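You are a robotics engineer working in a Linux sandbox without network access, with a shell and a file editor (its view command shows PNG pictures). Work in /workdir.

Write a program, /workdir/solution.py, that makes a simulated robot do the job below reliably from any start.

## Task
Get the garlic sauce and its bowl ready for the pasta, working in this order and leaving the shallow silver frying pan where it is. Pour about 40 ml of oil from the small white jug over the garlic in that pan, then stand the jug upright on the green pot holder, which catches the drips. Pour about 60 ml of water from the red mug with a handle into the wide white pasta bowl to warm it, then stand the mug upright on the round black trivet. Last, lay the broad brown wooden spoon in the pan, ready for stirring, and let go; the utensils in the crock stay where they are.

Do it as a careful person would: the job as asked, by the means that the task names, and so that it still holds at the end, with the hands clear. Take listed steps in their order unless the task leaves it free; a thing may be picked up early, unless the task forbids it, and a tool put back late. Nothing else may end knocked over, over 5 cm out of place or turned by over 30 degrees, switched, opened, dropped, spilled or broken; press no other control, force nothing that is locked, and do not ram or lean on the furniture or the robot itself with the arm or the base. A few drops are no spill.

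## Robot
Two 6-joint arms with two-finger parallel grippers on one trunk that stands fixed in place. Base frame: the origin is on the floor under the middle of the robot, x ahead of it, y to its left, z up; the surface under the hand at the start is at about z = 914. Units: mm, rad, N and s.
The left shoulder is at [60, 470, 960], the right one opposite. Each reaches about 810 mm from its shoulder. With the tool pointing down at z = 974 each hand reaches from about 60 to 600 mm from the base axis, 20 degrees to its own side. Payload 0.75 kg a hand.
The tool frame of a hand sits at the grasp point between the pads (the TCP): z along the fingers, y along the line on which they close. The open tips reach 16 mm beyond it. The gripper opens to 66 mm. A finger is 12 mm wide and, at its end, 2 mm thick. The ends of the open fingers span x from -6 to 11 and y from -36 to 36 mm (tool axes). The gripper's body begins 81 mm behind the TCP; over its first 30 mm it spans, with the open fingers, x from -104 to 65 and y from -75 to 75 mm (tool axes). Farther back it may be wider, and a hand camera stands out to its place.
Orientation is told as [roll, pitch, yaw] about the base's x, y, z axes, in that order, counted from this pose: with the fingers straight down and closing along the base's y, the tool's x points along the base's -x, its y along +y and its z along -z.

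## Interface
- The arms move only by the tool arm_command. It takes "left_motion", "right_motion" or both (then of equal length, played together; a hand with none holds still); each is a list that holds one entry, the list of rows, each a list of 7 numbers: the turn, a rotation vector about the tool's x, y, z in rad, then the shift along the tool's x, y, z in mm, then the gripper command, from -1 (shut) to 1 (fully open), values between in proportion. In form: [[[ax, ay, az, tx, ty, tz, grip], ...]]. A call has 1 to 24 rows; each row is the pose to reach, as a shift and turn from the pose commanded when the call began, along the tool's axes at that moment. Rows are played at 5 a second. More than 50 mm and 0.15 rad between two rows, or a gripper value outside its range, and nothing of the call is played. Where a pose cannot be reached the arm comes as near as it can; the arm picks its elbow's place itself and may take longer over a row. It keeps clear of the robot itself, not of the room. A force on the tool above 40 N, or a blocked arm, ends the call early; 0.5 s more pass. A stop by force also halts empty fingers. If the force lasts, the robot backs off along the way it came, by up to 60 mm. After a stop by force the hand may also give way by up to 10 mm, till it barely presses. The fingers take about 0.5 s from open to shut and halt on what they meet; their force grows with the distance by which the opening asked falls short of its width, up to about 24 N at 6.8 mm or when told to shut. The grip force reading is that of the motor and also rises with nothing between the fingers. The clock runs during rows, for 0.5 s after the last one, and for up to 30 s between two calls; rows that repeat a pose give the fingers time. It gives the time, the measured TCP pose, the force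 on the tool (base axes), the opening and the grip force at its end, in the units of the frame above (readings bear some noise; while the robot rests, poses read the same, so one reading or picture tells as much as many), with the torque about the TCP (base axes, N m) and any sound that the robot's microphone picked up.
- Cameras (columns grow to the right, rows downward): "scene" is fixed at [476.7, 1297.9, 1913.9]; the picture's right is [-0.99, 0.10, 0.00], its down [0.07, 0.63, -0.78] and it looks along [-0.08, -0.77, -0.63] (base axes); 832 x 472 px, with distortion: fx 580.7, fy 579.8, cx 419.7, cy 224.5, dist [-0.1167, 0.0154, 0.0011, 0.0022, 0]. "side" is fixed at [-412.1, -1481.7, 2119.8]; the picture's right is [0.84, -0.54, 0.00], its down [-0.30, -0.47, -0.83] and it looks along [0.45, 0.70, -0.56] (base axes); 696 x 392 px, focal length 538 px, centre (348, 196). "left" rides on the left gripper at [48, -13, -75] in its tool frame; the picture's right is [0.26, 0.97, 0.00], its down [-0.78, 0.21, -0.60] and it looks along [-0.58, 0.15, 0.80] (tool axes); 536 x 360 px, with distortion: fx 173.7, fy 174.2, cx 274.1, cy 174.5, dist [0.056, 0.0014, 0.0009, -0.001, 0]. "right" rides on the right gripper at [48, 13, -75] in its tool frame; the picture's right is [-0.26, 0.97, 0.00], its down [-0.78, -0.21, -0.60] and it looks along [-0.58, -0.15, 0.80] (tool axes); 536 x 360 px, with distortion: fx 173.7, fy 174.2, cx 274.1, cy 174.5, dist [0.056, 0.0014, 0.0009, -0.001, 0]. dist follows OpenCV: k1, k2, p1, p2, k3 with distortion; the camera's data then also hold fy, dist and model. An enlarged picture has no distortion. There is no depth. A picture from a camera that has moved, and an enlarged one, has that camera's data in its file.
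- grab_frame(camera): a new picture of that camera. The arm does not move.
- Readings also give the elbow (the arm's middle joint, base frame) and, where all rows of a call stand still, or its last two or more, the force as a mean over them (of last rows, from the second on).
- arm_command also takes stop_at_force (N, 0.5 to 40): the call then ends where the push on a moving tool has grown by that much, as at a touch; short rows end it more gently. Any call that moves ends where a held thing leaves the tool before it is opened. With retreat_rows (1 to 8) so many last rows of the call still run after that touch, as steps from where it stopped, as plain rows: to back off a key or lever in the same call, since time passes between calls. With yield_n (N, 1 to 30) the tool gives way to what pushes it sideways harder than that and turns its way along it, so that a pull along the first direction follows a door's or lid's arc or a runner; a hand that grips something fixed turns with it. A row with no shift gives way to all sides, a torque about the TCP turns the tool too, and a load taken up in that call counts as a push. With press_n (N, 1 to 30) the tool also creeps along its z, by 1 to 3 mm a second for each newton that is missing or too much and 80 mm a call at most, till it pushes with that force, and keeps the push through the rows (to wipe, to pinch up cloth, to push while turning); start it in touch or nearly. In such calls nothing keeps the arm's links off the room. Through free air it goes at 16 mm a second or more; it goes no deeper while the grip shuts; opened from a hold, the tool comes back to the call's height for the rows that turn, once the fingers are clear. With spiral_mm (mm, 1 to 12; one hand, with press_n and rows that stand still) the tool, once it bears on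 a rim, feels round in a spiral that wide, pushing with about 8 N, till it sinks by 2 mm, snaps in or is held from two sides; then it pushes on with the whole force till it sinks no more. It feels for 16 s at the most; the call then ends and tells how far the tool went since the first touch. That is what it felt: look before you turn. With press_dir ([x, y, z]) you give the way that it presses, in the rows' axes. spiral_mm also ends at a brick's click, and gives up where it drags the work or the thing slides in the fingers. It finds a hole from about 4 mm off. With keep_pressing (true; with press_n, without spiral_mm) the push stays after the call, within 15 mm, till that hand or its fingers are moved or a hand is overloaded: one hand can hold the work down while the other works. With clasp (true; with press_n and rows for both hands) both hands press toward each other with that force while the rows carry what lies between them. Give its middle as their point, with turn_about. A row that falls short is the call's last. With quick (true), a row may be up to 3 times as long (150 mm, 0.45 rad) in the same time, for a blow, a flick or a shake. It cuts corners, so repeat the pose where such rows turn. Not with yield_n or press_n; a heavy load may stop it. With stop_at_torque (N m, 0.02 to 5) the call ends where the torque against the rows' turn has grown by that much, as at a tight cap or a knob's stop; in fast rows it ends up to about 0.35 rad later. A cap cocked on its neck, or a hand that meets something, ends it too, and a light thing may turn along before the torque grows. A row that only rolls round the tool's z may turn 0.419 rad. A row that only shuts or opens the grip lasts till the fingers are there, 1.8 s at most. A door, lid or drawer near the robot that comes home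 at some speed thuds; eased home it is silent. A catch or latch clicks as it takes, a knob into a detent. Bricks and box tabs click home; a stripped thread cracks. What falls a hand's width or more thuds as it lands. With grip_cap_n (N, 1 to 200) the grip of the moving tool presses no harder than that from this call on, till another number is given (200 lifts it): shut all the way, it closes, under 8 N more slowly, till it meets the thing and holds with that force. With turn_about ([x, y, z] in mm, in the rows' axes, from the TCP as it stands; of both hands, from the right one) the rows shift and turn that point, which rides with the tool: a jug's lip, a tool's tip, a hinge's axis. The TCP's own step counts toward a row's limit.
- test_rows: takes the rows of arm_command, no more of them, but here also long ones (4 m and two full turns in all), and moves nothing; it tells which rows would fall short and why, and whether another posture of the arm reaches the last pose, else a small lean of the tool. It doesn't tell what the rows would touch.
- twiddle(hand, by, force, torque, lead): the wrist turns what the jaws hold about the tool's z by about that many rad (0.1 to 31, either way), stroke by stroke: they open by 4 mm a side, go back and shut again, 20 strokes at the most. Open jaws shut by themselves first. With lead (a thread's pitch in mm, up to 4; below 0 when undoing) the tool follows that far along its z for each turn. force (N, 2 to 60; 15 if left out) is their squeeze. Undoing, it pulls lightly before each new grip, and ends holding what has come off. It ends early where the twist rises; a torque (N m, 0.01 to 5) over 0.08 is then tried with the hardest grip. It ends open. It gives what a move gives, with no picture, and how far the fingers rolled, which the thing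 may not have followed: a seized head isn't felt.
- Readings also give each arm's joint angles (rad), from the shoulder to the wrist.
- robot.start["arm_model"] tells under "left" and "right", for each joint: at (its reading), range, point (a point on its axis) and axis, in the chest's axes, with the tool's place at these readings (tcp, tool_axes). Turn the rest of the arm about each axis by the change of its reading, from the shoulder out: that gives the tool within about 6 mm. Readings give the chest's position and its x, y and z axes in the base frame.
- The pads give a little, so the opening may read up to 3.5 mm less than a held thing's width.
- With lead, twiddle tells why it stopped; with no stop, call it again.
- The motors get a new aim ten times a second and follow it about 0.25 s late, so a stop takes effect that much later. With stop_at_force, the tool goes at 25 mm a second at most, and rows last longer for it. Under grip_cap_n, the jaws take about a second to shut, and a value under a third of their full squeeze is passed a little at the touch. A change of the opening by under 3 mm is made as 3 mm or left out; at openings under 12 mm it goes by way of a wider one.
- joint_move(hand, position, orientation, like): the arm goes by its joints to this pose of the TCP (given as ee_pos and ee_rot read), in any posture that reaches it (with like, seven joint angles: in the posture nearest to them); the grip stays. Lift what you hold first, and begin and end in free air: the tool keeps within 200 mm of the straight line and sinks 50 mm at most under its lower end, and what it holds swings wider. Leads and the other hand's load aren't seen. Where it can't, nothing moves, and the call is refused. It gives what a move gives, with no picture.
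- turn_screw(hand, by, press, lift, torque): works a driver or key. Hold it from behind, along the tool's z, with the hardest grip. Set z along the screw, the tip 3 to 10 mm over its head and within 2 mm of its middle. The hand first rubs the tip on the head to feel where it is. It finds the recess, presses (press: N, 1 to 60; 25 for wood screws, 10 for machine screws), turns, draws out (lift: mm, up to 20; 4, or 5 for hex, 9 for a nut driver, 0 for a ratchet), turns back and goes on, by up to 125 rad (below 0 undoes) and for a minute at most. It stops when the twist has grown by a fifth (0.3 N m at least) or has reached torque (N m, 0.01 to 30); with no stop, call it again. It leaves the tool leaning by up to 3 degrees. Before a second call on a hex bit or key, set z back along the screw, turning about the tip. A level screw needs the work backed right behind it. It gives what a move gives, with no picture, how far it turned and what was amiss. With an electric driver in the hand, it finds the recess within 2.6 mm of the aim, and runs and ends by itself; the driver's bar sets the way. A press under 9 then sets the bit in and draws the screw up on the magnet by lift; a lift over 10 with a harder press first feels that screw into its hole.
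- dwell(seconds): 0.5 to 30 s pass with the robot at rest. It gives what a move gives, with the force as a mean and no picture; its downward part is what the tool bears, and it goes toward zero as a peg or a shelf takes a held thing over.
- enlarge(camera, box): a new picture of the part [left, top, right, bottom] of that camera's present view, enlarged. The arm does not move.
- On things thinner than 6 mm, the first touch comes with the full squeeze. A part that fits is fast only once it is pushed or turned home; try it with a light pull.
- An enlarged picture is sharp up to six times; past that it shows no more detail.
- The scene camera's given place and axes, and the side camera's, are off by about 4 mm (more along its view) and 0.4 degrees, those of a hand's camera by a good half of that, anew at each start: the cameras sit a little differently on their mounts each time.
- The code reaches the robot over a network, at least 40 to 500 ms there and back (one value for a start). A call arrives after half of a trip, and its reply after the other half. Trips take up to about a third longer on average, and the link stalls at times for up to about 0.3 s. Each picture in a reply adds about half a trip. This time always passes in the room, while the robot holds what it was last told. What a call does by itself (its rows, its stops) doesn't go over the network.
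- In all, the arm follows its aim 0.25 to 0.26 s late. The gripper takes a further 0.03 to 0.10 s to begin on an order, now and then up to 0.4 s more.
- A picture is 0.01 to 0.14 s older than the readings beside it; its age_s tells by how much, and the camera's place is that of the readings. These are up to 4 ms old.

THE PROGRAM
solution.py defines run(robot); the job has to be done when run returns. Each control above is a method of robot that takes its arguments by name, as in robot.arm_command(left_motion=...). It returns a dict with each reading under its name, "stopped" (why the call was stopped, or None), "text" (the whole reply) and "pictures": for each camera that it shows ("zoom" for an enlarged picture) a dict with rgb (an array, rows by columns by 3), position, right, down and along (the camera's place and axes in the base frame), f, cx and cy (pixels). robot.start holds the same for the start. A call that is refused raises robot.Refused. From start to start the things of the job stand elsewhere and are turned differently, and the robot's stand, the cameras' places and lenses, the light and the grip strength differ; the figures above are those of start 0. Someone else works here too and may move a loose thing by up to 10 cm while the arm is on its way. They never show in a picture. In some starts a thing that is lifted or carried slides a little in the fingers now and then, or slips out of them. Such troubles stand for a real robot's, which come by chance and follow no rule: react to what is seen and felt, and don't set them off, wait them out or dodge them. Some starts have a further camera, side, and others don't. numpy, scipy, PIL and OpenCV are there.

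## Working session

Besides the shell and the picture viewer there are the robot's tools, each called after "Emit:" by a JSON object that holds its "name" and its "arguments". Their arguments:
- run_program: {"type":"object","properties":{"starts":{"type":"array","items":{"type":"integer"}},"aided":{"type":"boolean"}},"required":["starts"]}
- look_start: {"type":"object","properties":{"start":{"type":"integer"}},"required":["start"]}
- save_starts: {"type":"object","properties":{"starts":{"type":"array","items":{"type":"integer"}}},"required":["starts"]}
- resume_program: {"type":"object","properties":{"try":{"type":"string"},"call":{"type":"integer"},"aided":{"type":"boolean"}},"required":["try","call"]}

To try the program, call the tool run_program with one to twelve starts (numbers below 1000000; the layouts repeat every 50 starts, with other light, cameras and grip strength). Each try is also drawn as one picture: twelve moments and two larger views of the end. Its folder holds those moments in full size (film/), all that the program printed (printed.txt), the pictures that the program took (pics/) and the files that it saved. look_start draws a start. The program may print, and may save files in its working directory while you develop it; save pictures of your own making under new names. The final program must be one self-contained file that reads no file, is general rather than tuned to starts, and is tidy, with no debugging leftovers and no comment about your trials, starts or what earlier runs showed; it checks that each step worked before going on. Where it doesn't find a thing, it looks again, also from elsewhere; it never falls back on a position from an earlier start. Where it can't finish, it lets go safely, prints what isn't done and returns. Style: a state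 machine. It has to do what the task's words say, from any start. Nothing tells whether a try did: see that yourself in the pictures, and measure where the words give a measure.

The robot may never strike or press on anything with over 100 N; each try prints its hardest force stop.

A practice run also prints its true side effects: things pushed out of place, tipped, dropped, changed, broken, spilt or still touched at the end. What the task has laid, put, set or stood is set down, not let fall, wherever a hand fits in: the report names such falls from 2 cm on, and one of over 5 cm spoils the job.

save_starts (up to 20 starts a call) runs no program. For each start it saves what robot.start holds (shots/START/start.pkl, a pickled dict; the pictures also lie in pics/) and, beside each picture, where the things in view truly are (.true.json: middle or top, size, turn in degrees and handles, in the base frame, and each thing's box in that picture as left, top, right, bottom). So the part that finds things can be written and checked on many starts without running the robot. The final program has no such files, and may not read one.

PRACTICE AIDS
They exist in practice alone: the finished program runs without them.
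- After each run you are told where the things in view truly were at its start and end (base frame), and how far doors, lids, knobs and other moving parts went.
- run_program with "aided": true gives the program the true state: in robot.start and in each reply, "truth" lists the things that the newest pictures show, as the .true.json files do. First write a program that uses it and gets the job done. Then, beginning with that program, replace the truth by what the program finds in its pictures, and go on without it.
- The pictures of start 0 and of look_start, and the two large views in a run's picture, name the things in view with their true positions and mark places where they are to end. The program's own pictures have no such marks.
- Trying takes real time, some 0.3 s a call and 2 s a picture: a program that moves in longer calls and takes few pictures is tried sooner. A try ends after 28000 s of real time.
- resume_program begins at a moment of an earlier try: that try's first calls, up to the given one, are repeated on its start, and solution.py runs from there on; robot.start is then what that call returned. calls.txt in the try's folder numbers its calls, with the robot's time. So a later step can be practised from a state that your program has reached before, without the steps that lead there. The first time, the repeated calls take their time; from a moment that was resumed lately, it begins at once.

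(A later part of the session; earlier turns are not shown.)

```bash
cd /workdir; cat src/a_geometry.py src/b_pictures.py src/c_shapes.py
```

```text
"""Oil over the garlic, water into the pasta bowl, wooden spoon into the pan.

Lengths are in mm, angles in rad, volumes in ml. A pose is a 4 x 4 matrix in the base frame.
"""
from collections import Counter, namedtuple
from contextlib import suppress
from copy import copy
from dataclasses import dataclass
from enum import Enum, auto
from functools import cache, cached_property
from itertools import product

import cv2
import numpy as np
from scipy.interpolate import CubicSpline, PchipInterpolator
from scipy.optimize import least_squares
from scipy.spatial.transform import Rotation

COUNTER = 914.0
X, Y, Z = np.eye(3)
inv = np.linalg.inv
norm = np.linalg.norm


class Trouble(Exception):
    """A step did not work and has to be done again."""


# ---------------------------------------------------------------- geometry

def rot(vector):
    vector = np.asarray(vector, float)
    return Rotation.from_rotvec(vector.reshape(-1, 3)).as_matrix().reshape(vector.shape + (3,))


def rotvec(matrix):
    return Rotation.from_matrix(matrix).as_rotvec()


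def pose(rotation=np.eye(3), position=(0, 0, 0)):
    rotation, position = np.asarray(rotation), np.asarray(position)
    result = np.zeros(np.broadcast_shapes(rotation.shape[:-2], position.shape[:-1]) + (4, 4))
    result[..., :3, :3], result[..., :3, 3], result[..., 3, 3] = rotation, position, 1
    return result


def spin(axis, angle):
    return rot(np.multiply.outer(angle, axis))


def apply(frame, points):
    return np.asarray(points, float) @ np.swapaxes(frame[..., :3, :3], -1, -2) + (
        frame[..., None, :3, 3] if frame.ndim > 2 else frame[:3, 3])


def shifted(frame, step):
    return pose(frame[..., :3, :3], frame[..., :3, 3] + step)


def turned(frame, vector, pivot):
    rotation = rot(vector)
    return pose(rotation @ frame[:3, :3], pivot + rotation @ (frame[:3, 3] - pivot))


def difference(a, b):
    """The turn and the shift, in base axes, that lead from pose a to pose b."""
    return np.r_[rotvec(b[:3, :3] @ a[:3, :3].T), b[:3, 3] - a[:3, 3]]


def nudged(frame, twist):
    return pose(rot(twist[:3]) @ frame[:3, :3], frame[:3, 3] + twist[3:])


def between(a, b, mm, rad):
    """Evenly spaced poses after a, up to b."""
    twist = difference(a, b)
    count = int(max(norm(twist[:3]) / rad, norm(twist[3:]) / mm)) + 1
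    steps = np.outer(np.arange(1, count + 1) / count, twist)
    return pose(rot(steps[:, :3]) @ a[:3, :3], a[:3, 3] + steps[:, 3:])


def unit(vectors):
    return vectors / (norm(vectors, axis=-1, keepdims=True) + 1e-12)


def wrap(angle):
    return (angle + np.pi) % (2 * np.pi) - np.pi


def bearing(vector):
    return np.arctan2(vector[..., 1], vector[..., 0])


def polar(radius, angle, height=0.0):
    return np.stack(np.broadcast_arrays(radius * np.cos(angle), radius * np.sin(angle), height), -1)


def ramp(value, zero, one):
    return np.clip((value - zero) / (one - zero), 0, 1)


def around(count):
    return np.linspace(-np.pi, np.pi, count, endpoint=False)


def apart(a, b):
    """The level distance between two poses."""
    return norm((a - b)[..., :2, 3], axis=-1)


def tilt_of(frame):
    return np.arccos(np.clip(frame[2, 2], -1, 1))


def upright(frame, height=None):
    return pose(spin(Z, bearing(frame[:3, 0])), frame[:3, 3] if height is None else [*frame[:2, 3], height])


# ---------------------------------------------------------------- kinematics

SHOULDER = {"left": np.array([60.0, 470.0, 960.0]), "right": np.array([60.0, -470.0, 960.0])}
MIRROR = {"left": -1, "right": 1}
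UPPER_ARM, FOREARM, HAND_LENGTH, ELBOW_BEND = 305.9, 300.0, 199.7, 0.196
JOINT_MIN = np.array([-3.054, -1.815, 0.035, -3.054, -1.8326, -3.054])
JOINT_MAX = np.array([3.054, 1.2217, 3.107, 3.054, 2.199, 3.054])
DOWN = np.diag([-1.0, 1.0, -1.0])


def inverse_kinematics(side, tools, offsets):
    """The joint readings for each tool pose, elbow up and wrist bent forward, and how many rad they have to spare."""
    reach = tools[..., :3, 3] - HAND_LENGTH * tools[..., :3, 2] - SHOULDER[side]
    distance = norm(reach, axis=-1)
    cosine = (distance ** 2 - UPPER_ARM ** 2 - FOREARM ** 2) / (2 * UPPER_ARM * FOREARM)
    elbow, waist, mirror = np.arccos(np.clip(cosine, -1, 1)), bearing(reach), MIRROR[side]
    lift = np.arccos(reach[..., 2] / distance) - np.arctan2(FOREARM * np.sin(elbow), UPPER_ARM + FOREARM * np.cos(elbow))
    wrist = np.swapaxes(spin(Z, waist) @ spin(Y, lift + elbow), -1, -2) @ tools[..., :3, :3]
    bend = np.arccos(np.clip(wrist[..., 2, 2], -1, 1))
    joints = np.stack([mirror * waist, lift - ELBOW_BEND, elbow + ELBOW_BEND, mirror * bearing(wrist[..., :2, 2]), bend,
                       mirror * np.arctan2(wrist[..., 2, 1], -wrist[..., 2, 0])], -1) - offsets
    slack = np.minimum(joints - JOINT_MIN, JOINT_MAX - joints).min(-1)
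    stretch = np.where(cosine < 1, elbow - offsets[2], 1 - cosine)
    return joints, np.minimum(slack, np.minimum(stretch - 0.1, bend - 0.1))


def forward_kinematics(side, joints):
    """The tool pose, and the places of shoulder, elbow and wrist."""
    q, mirror = np.moveaxis(joints, -1, 0), MIRROR[side]
    waist = spin(Z, mirror * q[0])
    forearm = waist @ spin(Y, q[1] + q[2])
    hand = forearm @ spin(Z, mirror * q[3]) @ spin(Y, q[4]) @ spin(Z, mirror * q[5])
    elbow = SHOULDER[side] + UPPER_ARM * (waist @ spin(Y, q[1] + ELBOW_BEND))[..., 2]
    wrist = elbow + FOREARM * forearm[..., 2]
    return pose(hand, wrist + HAND_LENGTH * hand[..., 2]), np.stack(np.broadcast_arrays(SHOULDER[side], elbow, wrist), -2)


# Sections of a finger, with a margin: z, half its width, and the distances of its inner and outer face from the pad.
FINGER = np.array([(-72, 28, 7, 34), (-56, 26, 5.5, 34), (-44, 27.5, 5, 34), (-36, 23.5, 4.5, 25), (16, 9.5, -0.5, 9)])


def behind_fingers(points, eye, gap):
    """Which points the fingers cover for the hand's camera; all in tool axes."""
    depths = np.arange(-72, 16.1, 2)
    width, inner, outer = (np.interp(depths, FINGER[:, 0], sizes) for sizes in FINGER.T[1:])
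    rays = (points - eye)[..., None, :]
    share = (depths - eye[2]) / np.maximum(rays[..., 2], 1e-3)
    x, y = abs(eye[0] + share * rays[..., 0]), abs(eye[1] + share * rays[..., 1]) - gap / 2
    return ((share < 1.05) & (x < width) & (y > inner) & (y < outer)).any(-1)


# ---------------------------------------------------------------- pictures

ANY, RED = 0, 1    # kinds of edge: any change of colour, or red on the inner side
Outline = namedtuple("Outline", "points tangents outward kinds")
Fit = namedtuple("Fit", "pose support")


def joined(outlines):
    return Outline(*(np.concatenate(parts) for parts in zip(*outlines)))


def outline_of(points, tangents, outward, kind=ANY, keep=None):
    parts = (points, unit(tangents), np.broadcast_to(outward, points.shape), np.full(len(points), kind))
    return Outline(*(part if keep is None else part[keep] for part in parts))


def moved(outline, frame):
    rotation = frame[:3, :3].T
    return Outline(apply(frame, outline.points), outline.tangents @ rotation, outline.outward @ rotation, outline.kinds)


class Picture:
    """A picture with its camera model.

    `hidden` tells which points the robot's own body covers, and `closer` takes an enlarged picture around some points.
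    """
    DIRECTIONS = 16

    def __init__(self, data):
        self.rgb = np.asarray(data["rgb"], np.uint8)
        self.size = np.array(self.rgb.shape[1::-1])
        self.focal = np.array([data["f"], data.get("fy") or data["f"]], float)
        self.centre = np.array([data["cx"], data["cy"]], float)
        self.distortion = np.array(data["dist"] if data.get("dist") is not None else np.zeros(5), float)
        self.pose = pose(np.column_stack([data["right"], data["down"], data["along"]]), data["position"])
        self.hidden = lambda points: np.zeros(points.shape[:-1], bool)
        self.closer, self._edge_maps = None, {}

    @property
    def eye(self):
        return self.pose[:3, 3]

    def project(self, points):
        local = (points - self.eye) @ self.pose[:3, :3]
        x, y = np.moveaxis(np.clip(local[..., :2] / np.maximum(local[..., 2:], 1.0), -2, 2), -1, 0)
        k1, k2, p1, p2, k3 = self.distortion
        square = x * x + y * y
        gain = 1 + square * (k1 + square * (k2 + square * k3))
        return self.centre + self.focal * np.stack([x * gain + 2 * p1 * x * y + p2 * (square + 2 * x * x),
                                                    y * gain + 2 * p2 * x * y + p1 * (square + 2 * y * y)], -1)

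    def shows(self, points):
        pixels = self.project(points)
        return ((pixels > 3) & (pixels < self.size - 4)).all(-1) & ~self.hidden(points)

    def cover(self, clouds):
        """Hide all that lies behind the hull of one of these clouds of points."""
        mask = np.zeros(self.size[::-1], np.uint8)
        for cloud in clouds:
            cv2.fillConvexPoly(mask, cv2.convexHull(self.project(cloud).astype(np.int32)), 1)
        self.hidden = lambda points: self.lookup(mask, self.project(points)) > 0

    def lookup(self, image, pixels):
        index = np.clip(np.round(pixels).astype(int), 0, self.size - 1)
        return image[index[..., 1], index[..., 0]]

    def sample(self, image, pixels):
        pixels = pixels.astype(np.float32)
        return cv2.remap(image, pixels[..., 0], pixels[..., 1], cv2.INTER_LINEAR, borderMode=cv2.BORDER_REPLICATE)

    @cached_property
    def colour(self):
        """Log brightness, redness and yellowness: their steps hardly depend on the light."""
        logs = np.log(cv2.GaussianBlur(self.rgb.astype(np.float32), (0, 0), 0.8 if self.distortion.any() else 1.2) + 12)
        return np.dstack([logs.mean(2), 2.5 * (logs[..., 0] - logs[..., 1]), 2.5 * (logs[..., 1] - logs[..., 2])])

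    def edge_map(self, slack):
        """Strength (0 to 1) of the edges within `slack` pixels, by kind and direction."""
        if not self._edge_maps:
            across, down = (cv2.Sobel(self.colour, cv2.CV_32F, k, 1 - k) / 8 for k in (1, 0))
            half = self.DIRECTIONS // 2
            slopes = [across * np.float32(np.cos(a)) + down * np.float32(np.sin(a)) for a in around(self.DIRECTIONS)[:half]]
            sizes = [cv2.sqrt(cv2.transform(s * s, np.ones((1, 3), np.float32))) for s in slopes]
            plain = [(sizes[k] - 2 * sizes[k - half // 2]) / (sizes[k] + 0.03) for k in range(half)]
            red = [(sign * slopes[k][..., 1] - 2 * abs(slopes[k - half // 2][..., 1])) / (abs(slopes[k][..., 1]) + 0.1)
                   for sign in (-1, 1) for k in range(half)]
            self._edge_maps[0] = (255 * np.clip(plain + plain + red, 0, 1)).astype(np.uint8)
        if slack not in self._edge_maps:
            kernel = cv2.getStructuringElement(cv2.MORPH_ELLIPSE, (slack // 2 * 2 + 1,) * 2)
            self._edge_maps[slack] = np.array([cv2.GaussianBlur(cv2.dilate(layer, kernel), (0, 0), slack / 2)
                                               for layer in self._edge_maps[0]])
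        return self._edge_maps[slack]

    def normals(self, outline):
        """Where an outline lies in the picture, and its outward normals there."""
        pixels = self.project(outline.points)
        along = unit(self.project(outline.points + 0.3 * outline.tangents) - pixels)
        normals = along[:, ::-1] * [1, -1]
        outward = self.project(outline.points + 0.3 * outline.outward) - pixels
        return pixels, normals * np.where((normals * outward).sum(1) < 0, -1, 1)[:, None]

    def edge_strength(self, pixels, normals, kinds, slack):
        direction = np.round((bearing(normals) + np.pi) / (2 * np.pi) * self.DIRECTIONS).astype(int) % self.DIRECTIONS
        index = np.clip(np.round(pixels).astype(int), 0, self.size - 1)
        return self.edge_map(slack)[kinds * self.DIRECTIONS + direction, index[..., 1], index[..., 0]] / 255

    def nearest_edges(self, pixels, normals, kinds, span):
        """The offset along each normal to the best edge within `span` pixels, and its weight."""
        offsets = np.arange(-span - 0.5, span + 0.6, 0.5)
        slopes = 2 * np.gradient(self.sample(self.colour, pixels[:, None] + normals[:, None] * offsets[:, None]), axis=1)
        strength = np.where(kinds[:, None] == RED, np.maximum(-slopes[..., 1], 0) / 2, norm(slopes, axis=2))
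        rows = np.arange(len(pixels))
        best = np.clip((strength * np.exp(-0.7 * (offsets / span) ** 2)).argmax(1), 1, len(offsets) - 2)
        before, peak, after = (strength[rows, best + k] for k in (-1, 0, 1))
        refinement = np.clip((before - after) / (2 * (before - 2 * peak + after) - 1e-9), -1, 1)
        return offsets[best] + refinement / 2, np.minimum(peak / 0.04, 1) * (peak >= np.maximum(before, after))


def visible_outline(picture, shape, frame):
    outline = moved(shape.outline(apply(inv(frame), picture.eye)), frame)
    shown = picture.shows(outline.points)
    return Outline(*(part[shown] for part in outline))


def linearised(picture, shape, frame, modes):
    """A shape's edges in a picture, and how they move with each mode: a turn about its middle, with a shift."""
    outline = visible_outline(picture, shape, frame)
    if len(outline.points) < 20:
        return None
    pixels, normals = picture.normals(outline)
    motions = [np.cross(mode[:3], outline.points - apply(frame, shape.middle)) + mode[3:] for mode in modes]
    slopes = np.stack([(picture.project(outline.points + 1e-3 * m) - pixels) / 1e-3 for m in motions], -1)
    return pixels, normals, outline.kinds, slopes


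def fit_shape(picture, shape, guess, modes):
    """Lay a shape's outline onto a picture. Each row of `modes` is a way in which the guess may be off, at a usual size."""
    amounts, random = np.zeros(len(modes)), np.random.default_rng(0)

    def placed():
        twist = amounts @ modes
        return shifted(turned(guess, twist[:3], apply(guess, shape.middle)), twist[3:])

    for slack in (16, 8, 4, 2):
        edges = linearised(picture, shape, placed(), modes)
        if edges is None:
            return Fit(guess, 0.0)
        pixels, normals, kinds, slopes = edges
        leverage = norm(slopes, axis=1).mean(0)
        if slack > 2 and leverage.max() < slack * (1.5 if slack > 8 else 1):
            continue
        width = np.minimum(1, 2.5 * slack / leverage) if amounts.any() else 1
        trials = np.vstack([0 * amounts, random.normal(size=(2500, len(modes))) * width])
        for _ in range(5):
            strength = picture.edge_strength(pixels + np.einsum("nij,kj->kni", slopes, trials), normals, kinds, slack)
            best = trials[np.argsort(0.002 * ((amounts + trials) ** 2).sum(1) - strength.mean(1))[:25]]
            trials = np.vstack([best, np.repeat(best, 20, 0) + random.normal(size=(500, len(modes))) * best.std(0) * 0.5])
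        amounts = amounts + best[0]
    for span in (4, 3, 2, 2):
        edges = linearised(picture, shape, placed(), modes)
        if edges is None:
            return Fit(guess, 0.0)
        pixels, normals, kinds, slopes = edges
        offsets, weights = picture.nearest_edges(pixels, normals, kinds, span)
        slopes, step = np.einsum("ni,nij->nj", normals, slopes), 0 * amounts
        for _ in range(6):
            trust = weights / (1 + ((offsets - slopes @ step) / (0.35 * span)) ** 2) ** 2
            step = np.linalg.solve((slopes.T * trust) @ slopes + 4 * np.eye(len(modes)), (slopes.T * trust) @ offsets - 4 * amounts)
        amounts = amounts + step
    return Fit(placed(), picture.edge_strength(pixels + normals * (slopes @ step)[:, None], normals, kinds, 1).mean())


def straight_lines(picture):
    """The straight edges in a picture: the rays to their ends, in camera axes, and their lengths."""
    grid = np.stack(np.meshgrid(*(np.arange(0, n, 0.5) for n in picture.size)), -1)

    def rays(pixels):
        return np.insert((pixels - picture.centre) / picture.focal, 2, 1, axis=-1)

    grey = (255 * (picture.rgb.mean(2) / 255) ** 0.6).astype(np.uint8)
    straightened = picture.sample(grey, picture.project(apply(picture.pose, 2000 * rays(grid))))
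    found = cv2.createLineSegmentDetector(cv2.LSD_REFINE_STD, 0.6, 0.7, 1.0).detect(straightened)[0]
    ends = np.zeros((0, 2, 2)) if found is None else found.reshape(-1, 2, 2) / 2
    lengths = norm(ends[:, 0] - ends[:, 1], axis=1)
    keep = (lengths > 10) & picture.shows(apply(picture.pose, 2000 * rays(ends.mean(1))))
    return unit(rays(ends[keep])), lengths[keep]


def line_errors(lines, orientations):
    """For each camera orientation, the angle by which each line misses the nearest of the room's three directions."""
    normals, middles = (unit(v) @ np.swapaxes(orientations, -1, -2) for v in (np.cross(lines[:, 0], lines[:, 1]), lines.sum(1)))
    errors = normals / np.sqrt(np.maximum(1 - middles ** 2, 0.04))
    return np.take_along_axis(errors, abs(errors).argmin(-1)[..., None], -1)[..., 0]


def line_spread(lengths):
    return np.hypot(0.006, 1.2 / lengths ** 1.5)


def fixed_camera_turn(picture):
    """The small turn that makes the room's edges run along its three directions."""
    lines, lengths = straight_lines(picture)

    def residuals(scaled):
        misses = 2 * line_errors(lines, rot(0.007 * scaled) @ picture.pose[:3, :3]) / line_spread(lengths)
        return np.r_[0.7 * misses / np.sqrt(1 + misses ** 2 / 2), scaled]

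    return 0.007 * least_squares(residuals, np.zeros(3)).x


# ---------------------------------------------------------------- shapes

def tube(line, eye, half_width, half_depth):
    """Both sides of a thin bar along a line, as seen from the eye; its width lies along y."""
    tangents = np.gradient(line, axis=0)
    side = unit(np.cross(tangents, line - eye))
    reach = np.hypot(half_width * side[:, 1], half_depth * norm(side[:, ::2], axis=1))[:, None]
    return np.vstack([line + reach * side, line - reach * side]), np.vstack([tangents] * 2), np.vstack([side, -side])


class Vessel:
    """A round vessel. Its origin is the middle of its foot, and its handle points along x.

    `looks` rates its colours from 0 to 1, `wet` the step in colour from its liquid up to its wall.
    """
    yaws, stands_out, opening, gaps = np.zeros(1), False, 33, (2.5, 12)

    def __init__(self, name, profile, wall, floor, spout, handle, section, most_lean, kind, wet, looks):
        heights, radii = np.transpose(profile)
        self.name, self.wall, self.floor, self.spout, self.section, self.kind = name, wall, floor, spout, section, kind
        self.height, self.reach, self.profile = heights[-1], radii.max(), PchipInterpolator(heights, radii)
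        self.middle, self.most_lean, self.wet, self.looks = 0.6 * self.height * Z, most_lean, wet, looks
        self.hull = np.vstack([polar(radius, around(8), height) for radius, height in ((45, 0), (80, 60), (50, self.height))])
        bend = PchipInterpolator(np.linspace(0, 1, len(handle)), handle)(np.linspace(0, 1, 30))
        self.handle = np.insert(bend, 1, 0, axis=1)
        rings = [polar(self.profile(height) - 6, around(10), height) for height in (6, 35, 65, self.height - 6)]
        self.skin = np.vstack(rings + [self.handle[8:24:5]])

    @cached_property
    def plain(self):
        """The same vessel without handle and spout: it looks alike however it is turned."""
        plain = copy(self)
        plain.handle, plain.spout = [], 0.0
        return plain

    def radius(self, height, angle):
        height = np.clip(height, 0, self.height)
        flare = np.clip((height - self.height + 21) / 21, 0, 1) ** 1.5
        return self.profile(height) + self.spout * flare * np.exp(-(wrap(angle - np.pi) / 0.345) ** 2)

    def rim(self, angle):
        return polar(self.radius(self.height, angle) - self.wall / 2, angle, self.height - self.wall / 2)

    def patch(self, eye):
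        heights = np.repeat([25, 40, 55, 70], 5)
        return polar(self.profile(heights), bearing(eye) + np.tile(np.linspace(-0.8, 0.8, 5), 4), heights)

    def inner_wall(self, height, angle):
        return polar(self.radius(height, angle) - self.wall, angle, height)

    def open_to(self, points, eye):
        """Which points of the inner wall the eye sees through the mouth."""
        flat = points.reshape(-1, 3)
        facing = (unit(flat * [1, 1, 0]) * unit(flat - eye)).sum(1) > 0.1
        return (facing & ~(self.depth_inside(flat, eye)[:, 2:] < self.wall + 1).any(1)).reshape(points.shape[:-1])

    @cached_property
    def cells(self):
        """The middles of the 2 mm cubes that make up the inside."""
        axes = np.arange(-39, 40, 2.0), np.arange(-39, 40, 2.0), np.arange(self.floor + 1, self.height, 2.0)
        cells = np.stack(np.meshgrid(*axes), -1).reshape(-1, 3)
        return cells[norm(cells[:, :2], axis=1) < self.radius(cells[:, 2], bearing(cells)) - self.wall]

    def volumes(self, up, levels):
        """The volumes under these levels when this direction, in the vessel's axes, points up."""
        heights = np.sort(self.cells @ up)
        return 0.008 * np.searchsorted(heights, np.add.outer(levels, np.linspace(-0.95, 0.95, 20))).mean(-1)

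    def capacity(self, lip, tilt):
        """What stays inside at this tilt toward the lip: all that lies under the lowest crest on the way out."""
        up = polar(-np.sin(tilt), lip, np.cos(tilt))
        wall = self.inner_wall(np.linspace(0.6, 0.99, 40)[:, None] * self.height, around(120))
        return self.volumes(up, (wall @ up).max(0).min())

    def depth_inside(self, points, eye):
        """How deep the lines of sight from these points to the eye run inside the vessel's outer skin."""
        way = points[:, None] + unit(eye - points)[:, None] * np.linspace(2, 100, 34)[:, None]
        depth = self.radius(way[..., 2], bearing(way)) - norm(way[..., :2], axis=-1)
        return np.where((way[..., 2] > 0) & (way[..., 2] < self.height - self.wall / 2), depth, np.nan)

    def outline(self, eye):
        facing, distance = bearing(eye), norm(eye[:2])
        sides = []
        heights = np.linspace(4, self.height - 5, 400)
        radii = self.profile(heights)
        cosine = (radii - self.profile(heights, 1) * (heights - eye[2])) / distance
        for sign in (1, -1):
            angles = facing + sign * np.arccos(np.clip(cosine, -1, 1))
            line = polar(radii, angles, heights)
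            tangents, round_there = np.gradient(line, axis=0), self.radius(heights, angles) < radii + 0.3
            spaced = np.diff(np.cumsum(norm(tangents, axis=1)) // 3.3, prepend=-1) > 0
            sides.append(outline_of(line, tangents, polar(1, angles), self.kind, (abs(cosine) < 1) & round_there & spaced))
        angles = facing + np.linspace(-1.3, 1.3, 24)
        sides.append(outline_of(polar(self.profile(1.5), angles, 1.5), polar(1, angles + np.pi / 2), polar(1, angles), self.kind))
        if len(self.handle):
            sides.append(outline_of(*tube(self.handle, eye, *self.section), self.kind))
        body = joined(sides)
        clear = ~(self.depth_inside(body.points, eye) > 0.7).any(1)
        angles = around(96)
        line, tangents = self.rim(angles), self.rim(angles + 0.01) - self.rim(angles - 0.01)
        side = unit(np.cross(tangents, eye - line))
        nearness = (polar(1, angles) * unit(eye - line)).sum(1)
        outer = outline_of(line + side * self.wall / 2, tangents, side, self.kind, nearness < 0.1)
        if self.kind == RED:
            inner = outline_of(polar(self.reach - 1.35, angles, self.height - 1.25), tangents, -side, RED)
        else:
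            inner = outline_of(line - side * self.wall / 2, tangents, -side, ANY, nearness > -0.05)
        return joined([Outline(*(part[clear] for part in body)), outer, inner])


class Dish:
    """A round, flat thing whose origin lies on the counter; things rest on it at the height `floor`.

    `looks` rates the colours of its patch (radius, height) from 0 to 1. A stream may be aimed `aims` off its middle,
    and the lip is held `lead` beyond the aim, since a thin stream runs back under it.
    """
    yaws, stands_out = np.zeros(1), True

    def __init__(self, name, radius, height, patch, floor, looks, aims=(), lead=0):
        self.name, self.reach, self.height, self.floor, self.looks = name, radius, height, floor, looks
        self.middle, self.aims, self.lead = height * Z, aims, lead
        self.plain, self.spots = self, polar(patch[0] * np.sqrt(np.linspace(0.02, 1, 30)), 2.4 * np.arange(30), patch[1])

    def patch(self, eye):
        return self.spots

    def outline(self, eye):
        angles = around(90)
        return outline_of(polar(self.reach, angles, self.height), polar(1, angles + np.pi / 2), polar(1, angles))


class Mat(Dish):
    """A square mat with round corners."""
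    yaws = around(12) / 4

    def outline(self, eye):
        sides = [(polar(1, angle), polar(1, angle + np.pi / 2)) for angle in around(4)]
        steps = np.linspace(-0.6, 0.6, 16)[:, None]
        return joined([outline_of(self.reach * (out + steps * along) + self.middle, along + 0 * steps, out) for out, along in sides])


class Utensil:
    """A flat utensil with rounded edges. Its origin is its middle, and its blade points along x.

    `hold` is the pose at which it is pinched: near to where it balances, with x along the two edges there.
    """
    middle, rounding, opening, gaps = np.zeros(3), 2.5, 66, (18, 64)

    def __init__(self, name, corners, hold, looks):
        self.name, self.hold, self.looks = name, hold, looks
        corners = np.insert(corners + corners[:1], 2, 0, axis=1)
        lengths = np.r_[0, np.cumsum(norm(np.diff(corners, axis=0), axis=1))]
        curve, stations = CubicSpline(lengths, corners, bc_type="periodic"), np.arange(0, lengths[-1], 4)
        self.hull, self.tangents = curve(stations), unit(curve(stations, 1))
        self.outward = np.cross(self.tangents, Z)
        self.skin = self.grown(-7)

    def grown(self, width):
        return (self.hull + width * self.outward)[::6]

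    def outline(self, eye):
        side = unit(np.cross(self.tangents, eye - self.hull))
        side *= np.sign((side * self.outward).sum(1))[:, None]
        return outline_of(self.hull + self.rounding * (side - self.outward), self.tangents, side)


class Fingertips:
    """The ends of the open fingers, in tool axes."""
    middle = np.zeros(3)

    @staticmethod
    def outline(eye):
        edges, steps = [], np.linspace(1.5, 8, 10)[:, None]
        for side in (1, -1):
            corner = np.array([9.3, 33 * side, 16])
            for along, outward in ((-X, -side * Y), (unit(side * Y - 0.23 * X), X)):
                edges.append(outline_of(corner + steps * along, along + 0 * steps, outward))
        return joined(edges)


JUG = Vessel("jug", [(0, 27.7), (4, 29.1), (12, 31.6), (22, 34.7), (32, 37.4), (42, 37.1), (54, 34.7), (66, 32.0),
                     (78, 29.65), (88, 30.05), (100.2, 30.9)], wall=2.9, floor=4.0, spout=8.3,
             handle=[(34.3, 83.1), (38.5, 85.7), (46.1, 87.4), (55.3, 85.9), (63.7, 80.8), (69.5, 72.8), (71.2, 63.7),
                     (68.6, 54.6), (63.3, 45.6), (56.3, 37.5), (48.2, 31.2), (41, 28.9)], section=(6.7, 4.5),
             most_lean=0.45, kind=ANY, wet=lambda light, red, yellow: ramp(light - yellow / 2, 0, 0.1),
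             looks=lambda light, red, yellow: ramp(light, -1.0, -0.5) * ramp(yellow, 0.15, -0.05) * ramp(abs(red + 0.12), 0.5, 0.25))
MUG = Vessel("mug", [(0, 36.3), (3, 37.6), (8, 37.8), (30, 38.3), (60, 38.9), (88, 39.4), (95.5, 39.8)],
             wall=3.4, floor=5.0, spout=0.0,
             handle=[(45, 77.5), (51.6, 80.5), (59.1, 78.5), (66.4, 71.8), (71.4, 59.5), (69.5, 46.5), (61.9, 34.6),
                     (52, 27.2), (42, 23.2)], section=(6.9, 4.5),
             most_lean=0.9, kind=RED, wet=lambda light, red, yellow: 0.3 + 0.7 * ramp(red, 0, 0.04),
             looks=lambda light, red, yellow: ramp(red, 0.8, 1.8))
SPOON = Utensil("spoon", [(-152.5, -0.5), (-145.4, -8.4), (-127, -11.3), (-85.6, -10.8), (-39.5, -9.8), (-2.7, -10.5), (13.3, -13.1),
                          (27.1, -20.8), (48, -31.6), (75.7, -38.9), (103.2, -41.2), (128.5, -35.8), (145.3, -24.4), (151.7, -10.7),
                          (151.8, 7.9), (147, 23.8), (133.2, 30.5), (107.8, 28.6), (75.8, 21.8), (48.1, 16), (24.9, 12),
                          (-2.7, 10.7), (-48.7, 10.6), (-94.8, 11.1), (-131.6, 11.3), (-145.3, 8.5)],
                hold=pose(spin(Z, -0.08), (61, -8.5, 0)),
                looks=lambda light, red, yellow: ramp(red + yellow, 0.4, 0.9) * ramp(red, 0.1, 0.3) * ramp(yellow, 0.0, 0.3))
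PAN = Dish("pan", radius=133, height=63, patch=(75, 26), floor=26, aims=(0, 25, 48, 68),
           looks=lambda light, red, yellow: (0.4 + 0.6 * ramp(yellow, 0.1, 0.6)) * ramp(red, -1.2, -0.7))
BOWL = Dish("bowl", radius=115.5, height=44, patch=(100, 38), floor=8, aims=(0, 20), lead=20,
            looks=lambda light, red, yellow: ramp(light, 0.0, 0.3) * ramp(yellow, 0.0, -0.25))
TRIVET = Dish("trivet", radius=90, height=14.5, patch=(80, 16), floor=18,
              looks=lambda light, red, yellow: (ramp(light, 0.0, -0.3) * ramp(light, -1.6, -1.2)
                                                * ramp(np.hypot(red, yellow + 0.1), 0.6, 0.3)))
HOLDER = Mat("pot holder", radius=92, height=6, patch=(75, 12), floor=12, looks=lambda light, red, yellow: ramp(red, -0.4, -0.9))
```

```bash
cd /workdir; cat src/d_search.py src/e_arm.py
```

```text
# ---------------------------------------------------------------- finding things

def grid_around(centre, reach, step):
    axes = [np.arange(-r, r + 1e-6, step) for r in np.broadcast_to(reach, 2)]
    return np.insert(np.stack(np.meshgrid(*axes), -1).reshape(-1, 2), 2, 0, axis=1) + centre


def worktop(side):
    """The spots on the counter and the stove that an arm can work at."""
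    spots = grid_around([560, 0, COUNTER], (330, 900), 6)
    return spots[norm((spots - SHOULDER[side])[:, :2], axis=1) < 840]


def counter_colour(picture):
    """The colour of the free counter on the left; where that is out of view, the middling colour of the picture."""
    points = grid_around([560, 400, COUNTER], (200, 350), 20)
    points = points[picture.shows(points)]
    colours = picture.lookup(picture.colour, picture.project(points)) if len(points) > 100 else picture.colour[::4, ::4]
    return np.median(colours.reshape(-1, 3), axis=0)


def masked_mean(values, shown):
    return (values * shown).sum(-1) / (shown.sum(-1) + 0.1 * shown.shape[-1]) * 1.1


def all_round(strength, shown, normals):
    """A mean of edge strengths that is high only if the edges show on all sides."""
    sectors = np.eye(8)[np.round(bearing(normals) / (np.pi / 4)).astype(int) % 8]
    means = ((strength * shown) @ sectors + 0.4) / (shown @ sectors + 2)
    return np.exp(np.log(means).mean(-1))


def match(picture, shape, spots, yaw, reference, slack):
    """How well colours and edges fit the shape if it stands on each of these neighbouring spots."""
    frame = pose(spin(Z, yaw), spots.mean(0))
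    eye, steps = apply(inv(frame), picture.eye), (spots - frame[:3, 3])[:, None]

    def looks(pixels):
        return shape.looks(*np.moveaxis(picture.sample(picture.colour, pixels) - reference, -1, 0))

    points = apply(frame, shape.patch(eye)) + steps
    pixels = picture.project(points)
    scores = masked_mean(looks(pixels), picture.shows(points))
    likely = scores > 0.2
    if likely.any():
        outline = moved(shape.outline(eye), frame)
        points, normals = outline.points + steps[likely], picture.normals(outline)[1]
        pixels = picture.project(points)
        strength = picture.edge_strength(pixels, normals, outline.kinds, slack)
        if shape.stands_out:
            strength *= 1 - 0.7 * looks(pixels + normals * 12 * picture.focal[0] / norm(eye))
        scores[likely] *= all_round(strength, picture.shows(points), normals)
    return scores * likely


def best_place(picture, shape, spots, reference):
    scores = np.array([match(picture, shape, spots, yaw, reference, 1) for yaw in shape.yaws])
    turn, spot = np.unravel_index(scores.argmax(), scores.shape)
    return scores.max(), pose(spin(Z, shape.yaws[turn]), spots[spot])


def likely_places(picture, shape, spots, reference):
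    """The best few poses of a shape on or near the spots, each with its score."""
    tiles = np.unique(spots // 250, axis=0, return_inverse=True)[1].ravel()
    scores = np.zeros(len(spots))
    for tile in range(tiles.max() + 1):
        scores[tiles == tile] = match(picture, shape, spots[tiles == tile], 0.0, reference, 2)
    found = []
    while len(found) < 6 and scores.max() > 0.02:
        seed = spots[scores.argmax()]
        scores[norm(spots - seed, axis=1) < 50] = 0
        found.append(best_place(picture, shape, grid_around(seed, shape.reach / 5, 2.5), reference))
    return sorted(found, key=lambda item: -item[0])


def likeness(picture, colours, utensil, frames):
    """How well a map of the utensil's colours fills its outline in each pose, and no more than that."""
    inside, outside = (masked_mean(picture.lookup(colours, picture.project(points)), picture.shows(points))
                       for points in (apply(frames, utensil.grown(width)) for width in (-7, 9)))
    return inside * (1 - outside)


def likely_lies(picture, colours, utensil, spots):
    """The best few poses of a utensil with its blade over one of the spots, level or with its handle propped up."""
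    spots = spots[picture.shows(spots) & (picture.lookup(colours, picture.project(spots)) > 0.4)]
    if not len(spots):
        return []
    turns = (spin(Z, around(90))[:, None] @ spin(Y, [0, 0.18])).reshape(-1, 1, 3, 3)
    frames, found = pose(turns, spots) @ pose(position=-100 * X), []
    scores = np.array([likeness(picture, colours, utensil, row) for row in frames])
    while len(found) < 4 and scores.max() > 0.2:
        turn, spot = np.unravel_index(scores.argmax(), scores.shape)
        found.append(frames[turn, spot])
        scores[:, norm(spots - spots[spot], axis=1) < 50] = 0
    return found


def fit_utensil(picture, utensil, guesses, doubt):
    """Fit a utensil that lies about as in one of the guesses."""
    def fitted(start, size):
        turns = np.column_stack([start[:3, :3].T * [[0.012], [0.005], [0.005]], np.zeros((3, 3))])
        return fit_shape(picture, utensil, start, size * np.vstack([turns, np.eye(6)[3:]]))

    best = max((fitted(guess, doubt) for guess in guesses), key=lambda fit: fit.support)
    return fitted(best.pose, 3)


def recognise(picture, vessel, guess, tilt, shift):
    """Fit a standing vessel whose handle may point anywhere."""
    body = fit_shape(picture, vessel.plain, guess, np.diag([tilt, tilt, 1e-3, shift, shift, 3 + shift * tilt * 10])).pose
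    turns = body @ pose(spin(Z, around(72)))
    scores = []
    for turn in turns:
        outline = visible_outline(picture, vessel, turn)
        scores.append((picture.edge_strength(*picture.normals(outline), outline.kinds, 4) - 0.15).sum())
    return fit_shape(picture, vessel, turns[np.argmax(scores)], np.diag([tilt, tilt, 0.08, 2, 2, 2]))


def slips(thing, frame, tool):
    """The ways in which a pinched thing may have moved in the fingers, as modes for a fit."""
    up, across, lever = frame[:3, 2], tool[:3, 1], apply(frame, thing.middle) - apply(tool, 7 * Z)
    along = np.cross(up, across)
    hinges = [np.r_[axis, np.cross(axis, lever)] for axis in (0.04 * across, 0.045 * along, 0.12 * up)]
    return np.array(hinges + [np.r_[0.08 * up, 0, 0, 0]] + [np.r_[0, 0, 0, step] for step in (3 * up, 1.5 * across, 1.5 * along)])


def fit_in_hand(picture, thing, guess, tool):
    """Fit a pinched thing, which may have swung far round the line between the pads."""
    fits = []
    for swing in (0, 0.17, -0.17, 0.35, -0.35, 0.55, -0.55):
        start = turned(guess, swing * tool[:3, 1], apply(tool, 7 * Z))
        fits.append(fit_shape(picture, thing, start, slips(thing, start, tool)))
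        if fits[-1].support > 0.42:
            break
    best = max(fits, key=lambda fit: fit.support - 0.1 * norm(difference(guess, fit.pose)[:3])).pose
    return fit_shape(picture, thing, best, slips(thing, best, tool) / 2)


VOLUMES = np.arange(5, 200, 0.5)


def filling_scores(picture, vessel, frame):
    """For each of VOLUMES, how clearly the picture shows the edge that so much liquid would draw on the inner wall."""
    wall, up = vessel.inner_wall(np.arange(vessel.floor + 2, vessel.height - 4, 0.4)[:, None], around(120)), frame[2, :3]
    shown = vessel.open_to(wall[::5], apply(inv(frame), picture.eye)) & picture.shows(apply(frame, wall[::5]))
    shown = np.repeat(shown, 5, 0)[:len(wall)]
    if not shown.any():
        return 0 * VOLUMES
    facing = np.cross(np.gradient(wall, axis=1), np.gradient(wall, axis=0))[shown]
    level = np.cross(up, facing)
    pixels, normals = picture.normals(moved(outline_of(wall[shown], level, unit(np.cross(facing, level))), frame))

    def step(way):
        taps = [np.sign(k) * picture.sample(picture.colour, (pixels + k * way + j * way[:, ::-1] * [1, -1])[None])[0]
                for k in (-3, -1.5, 1.5, 3) for j in (-3, 0, 3)]
        return 2 * np.mean(taps, axis=0)

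    across, along = step(normals), step(normals[:, ::-1] * [1, -1])
    size = norm(across, axis=1)
    strength = np.clip((size - 1.5 * norm(along, axis=1)) / (size + 0.08), 0, 1) * vessel.wet(*across.T)
    nearness = np.maximum(1 - abs(VOLUMES[:, None] - vessel.volumes(up, wall[shown] @ up)) / 2, 0)
    return nearness @ strength / (nearness.sum(1) + 15)


def read_filling(scores, expected, doubt):
    """The volume that each picture's scores show near the one that they agree on; NaN where a picture shows none."""
    blur = np.exp(-0.5 * ((VOLUMES[:, None] - VOLUMES) / 4) ** 2)
    agreed = np.mean([(blur * row).max(1) for row in scores], axis=0) * np.exp(-0.1 * ((VOLUMES - expected) / doubt) ** 2)
    near = np.array(scores) * np.exp(-0.5 * ((VOLUMES - VOLUMES[agreed.argmax()]) / 10) ** 2)
    return np.where(near.max(1) > 0.2, VOLUMES[near.argmax(1)], np.nan)


# ---------------------------------------------------------------- arms

class Link:
    """The robot and its newest readings."""

    def __init__(self, robot):
        self.robot, self.readings = robot, robot.start

    def move(self, control, **arguments):
        self.readings = getattr(self.robot, control)(**arguments)
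        return self.readings.get("stopped")

    def picture(self, camera, box=None):
        reply = self.robot.grab_frame(camera=camera) if box is None else self.robot.enlarge(camera=camera, box=box)
        return Picture(reply["pictures"][camera if box is None else "zoom"])


def box_around(picture, points, margin):
    pixels = picture.project(points)
    corners = np.clip([pixels.min(0) - margin, pixels.max(0) + margin], [[0, 0], [20, 20]], [picture.size - 20, picture.size])
    return corners.astype(int).ravel().tolist()


Load = namedtuple("Load", "thing in_tool")


class Arm:
    """One arm, commanded in true poses. The joints read wrong by constant offsets, which it learns from pictures."""
    ERROR_SPREAD = np.r_[[0.05] * 6, [0.008] * 3, [3.0] * 3, [4.0] * 3]    # joints, tool turn, tool shift, base shift

    def __init__(self, link, side):
        self.link, self.side, self.grip, self.load = link, side, 1.0, None
        self.errors, self.sightings, self.line_views = np.zeros(15), [], []
        self.view = Picture(link.readings["pictures"][side])
        self.command = self.read_pose
        self.mount = inv(self.read_pose) @ self.view.pose
        self.pinches = cache(lambda thing: rim_pinches(thing, self.mount[:3, 3]) if isinstance(thing, Vessel) else edge_pinches(thing))

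    @property
    def read_pose(self):
        angles, position = (self.link.readings[f"{self.side}_ee_{key}"] for key in ("rot", "pos"))
        return pose(Rotation.from_euler("xyz", angles).as_matrix() @ DOWN, position)

    @property
    def joints(self):
        coarse = np.delete(np.array(self.link.readings[f"{self.side}_joint angles"], float), 2)
        fine = inverse_kinematics(self.side, self.read_pose, np.zeros(6))[0]
        return fine if abs(fine - coarse).max() < 0.03 else coarse

    @property
    def gap(self):
        return self.link.readings[f"{self.side}_finger_gap"]

    @property
    def tool(self):
        return self.tool_at(self.joints)

    @property
    def carried(self):
        """The pose of what the hand holds."""
        return self.tool @ self.load.in_tool

    def tool_at(self, joints, errors=None):
        errors = self.errors if errors is None else errors
        tool = forward_kinematics(self.side, joints + errors[..., :6])[0] @ pose(rot(errors[..., 6:9]), errors[..., 9:12])
        return shifted(tool, errors[..., 12:])

    def joints_for(self, tools):
        ideal = shifted(tools, -self.errors[12:]) @ inv(pose(rot(self.errors[6:9]), self.errors[9:12]))
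        return inverse_kinematics(self.side, ideal, self.errors[:6])

    def load_clouds(self):
        return [apply(self.carried, 1.2 * (self.load.thing.skin - self.load.thing.middle) + self.load.thing.middle)] if self.load else []

    def clouds(self):
        """Clouds of points whose hulls cover the arm and what it holds."""
        ball = unit(np.array([corner for corner in product((-1, 0, 1), repeat=3) if any(corner)]))
        (shoulder, elbow, wrist), tool = forward_kinematics(self.side, self.joints)[1], self.tool
        links = [np.vstack([shoulder + 90 * ball, elbow + 70 * ball]), np.vstack([elbow + 60 * ball, wrist + 50 * ball])]
        return links + [apply(tool, centre) + (radius + 11) * ball for *centre, radius in HAND_BALLS] + self.load_clouds()

    # learning the errors

    def sight(self, picture, seen, known, doubt):
        """Learn from a frame that lies at `known` and showed at `seen` in this picture."""
        self.sightings.append((self.joints, self.mount @ inv(picture.pose) @ seen, known, np.asarray(doubt, float)))
        self.fit_errors()

    def sight_lines(self, picture):
        lines, lengths = straight_lines(picture)
        self.line_views.append((self.joints, lines, line_spread(lengths)))

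    def sight_fingertips(self, pictures):
        """Correct the camera's place on the hand. The brightest of several pictures shows the dark fingers alone."""
        merged = Picture(self.link.robot.start["pictures"][self.side])
        merged.rgb, merged.pose = np.max([picture.rgb for picture in pictures], axis=0), self.mount
        fit = fit_shape(merged, Fingertips, np.eye(4), 2.5 * np.eye(6)[3:])
        note("fingertips", fit.support, fit.pose[:3, 3], (inv(fit.pose) @ self.mount)[:3, 3])
        if fit.support > 0.35:
            self.mount = inv(fit.pose) @ self.mount

    def search_errors(self):
        """Find the offsets that make the room's edges run along its three directions in all views."""
        random = np.random.default_rng(0)
        trials = random.normal(size=(4000, 15)) * self.ERROR_SPREAD
        for blur in (0.04, 0.025, 0.015, 0.01, 0.005):
            score = -1.5 * ((trials / self.ERROR_SPREAD) ** 2).sum(1)
            for joints, lines, spread in self.line_views:
                misses = line_errors(lines, (self.tool_at(joints, trials) @ self.mount)[:, :3, :3])
                score += (np.exp(-0.5 * misses ** 2 / (spread ** 2 + blur ** 2)) / np.sqrt(spread / 0.02)).sum(1)
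            best = trials[np.argsort(-score)[:30]]
            trials = np.vstack([best, np.repeat(best, 30, 0) + random.normal(size=(900, 15)) * self.ERROR_SPREAD * blur * 10])
        self.errors = np.r_[best[0, :9], np.zeros(6)]
        self.fit_errors()

    def fit_errors(self):
        def residuals(scaled):
            errors = scaled * self.ERROR_SPREAD
            parts = [scaled]
            for joints, lines, spread in self.line_views:
                tool = self.tool_at(joints, errors)
                misses = line_errors(lines, (tool @ self.mount)[:3, :3]) / spread
                parts += [0.4 * misses / np.sqrt(1 + misses ** 2 / 2), (tool - self.tool_at(joints, 0 * errors))[:3, 3] / 20]
            for joints, in_tool, known, doubt in self.sightings:
                misses = difference(self.tool_at(joints, errors) @ in_tool, known) / doubt
                parts.append(misses / np.sqrt(1 + (misses ** 2).sum() / 25))
            return np.concatenate(parts)

        self.errors = least_squares(residuals, self.errors / self.ERROR_SPREAD, max_nfev=25).x * self.ERROR_SPREAD

    # pictures

    def picture(self, points=None):
        """A picture from the hand at its true pose; with points, an enlarged one around them."""
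        tool, gap = self.tool, self.gap
        self.view.pose = tool @ self.mount
        picture = self.link.picture(self.side, None if points is None else box_around(self.view, points, 14))
        picture.pose = self.view.pose
        picture.hidden = lambda p: behind_fingers(apply(inv(tool), p), self.mount[:3, 3], gap)
        return picture

    def overview(self):
        """A picture from the hand for finding things beyond the fingers and their load."""
        picture = self.picture()
        fingers = [[(x, side * (self.gap / 2 + y), z) for z, width, *faces in FINGER for x in (-width, width) for y in faces]
                   for side in (1, -1)]
        picture.cover([apply(self.tool, finger) for finger in fingers] + self.load_clouds())
        picture.closer = self.picture
        return picture

    # motion

    def swing(self, joints, halvings=3):
        """Go by the joints to a posture, through free air. A long or refused swing is made in halves."""
        start, stopped = self.joints, "the way is too long"
        if abs(joints - start)[0] < 1.3 or not halvings:
            goal = forward_kinematics(self.side, joints)[0]
            angles = Rotation.from_matrix(goal[:3, :3] @ DOWN).as_euler("xyz")
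            try:
                stopped = self.link.move("joint_move", hand=self.side, position=goal[:3, 3].tolist(),
                                         orientation=angles.tolist(), like=np.insert(joints, 2, 0).tolist())
                self.command, halvings = self.read_pose if stopped else goal, 0
            except self.link.robot.Refused as refusal:
                stopped = str(refusal)
        if halvings:
            self.swing((start + joints) / 2, halvings - 1)
            self.swing(joints, halvings - 1)
        elif stopped:
            raise Trouble(f"the {self.side} arm did not get through: {stopped}")

    def play(self, commands):
        """Play commanded poses as rows, to their end."""
        rows, last = [], self.command
        for command in commands:
            rows += list(between(last, command, 48, 0.145))
            last = command
        for first in range(0, len(rows), 24):
            steps = inv(self.command) @ np.array(rows[first:first + 24])
            motion = np.column_stack([rotvec(steps[:, :3, :3]), steps[:, :3, 3], np.full(len(steps), self.grip)])
            stopped = self.link.move("arm_command", **{f"{self.side}_motion": [motion.tolist()]})
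            self.command = self.read_pose if stopped else self.command @ steps[-1]
            if stopped:
                raise Trouble(f"the {self.side} arm {stopped}")

    def friction(self, joints):
        """How far the aim has to lead each joint to move it one way and the other: most where it lifts the arm."""
        tool, (shoulder, elbow, wrist) = forward_kinematics(self.side, joints)
        lever = (0.3 * elbow + 0.5 * wrist + 0.2 * tool[:3, 3] - shoulder) @ polar(1, MIRROR[self.side] * joints[0])
        weight = np.array([0, lever / 900, 0.2, 0, 0, 0]) * isinstance(self.load and self.load.thing, Vessel)
        return (np.radians([-0.2, -0.55 - 0.0054 * abs(lever), -0.85, -0.2, -0.35, -0.15] - weight),
                np.radians([0.2, 0.1, 0.15, 0.2, 0.25, 0.15] - weight))

    def follow(self, tools, extra=0.0):
        """Lead the tool through true poses, one a row."""
        path, slack = self.joints_for(np.asarray(tools))
        steps = np.diff(np.vstack([self.joints, path]), axis=0)
        if slack.min() < -0.06 or abs(steps).max() > 1.0:
            raise Trouble(f"the way is out of the {self.side} arm's reach")
        lead, aims = wrap(inverse_kinematics(self.side, self.command, np.zeros(6))[0] - self.joints), []
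        for joints, step in zip(path, steps):
            lead = np.clip(lead + 8 * step, *self.friction(joints))
            aims.append(joints + lead + extra)
        self.play(forward_kinematics(self.side, np.array(aims))[0])

    def go(self, tools, mm=25, rad=0.1):
        """Straight moves through true poses."""
        way = [self.tool]
        for tool in np.reshape(tools, (-1, 4, 4)):
            way += list(between(way[-1], tool, mm, rad))
        self.follow(way[1:])

    def settle(self, tool, mm=2.0, rad=0.012):
        """Make up for what the soft joints still miss, until the tool rests at the pose."""
        extra = np.zeros(6)
        for _ in range(3):
            miss = difference(self.tool, tool)
            if norm(miss[3:]) < mm and norm(miss[:3]) < rad:
                break
            extra = extra + np.clip(0.6 * (self.joints_for(tool)[0] - self.joints), -0.01, 0.01)
            self.follow([tool] * 2, extra)

    def set_grip(self, opening, rows=3):
        self.grip = float(np.clip(opening / 33 - 1, -1, 1))
        self.play([self.command] * rows)
```

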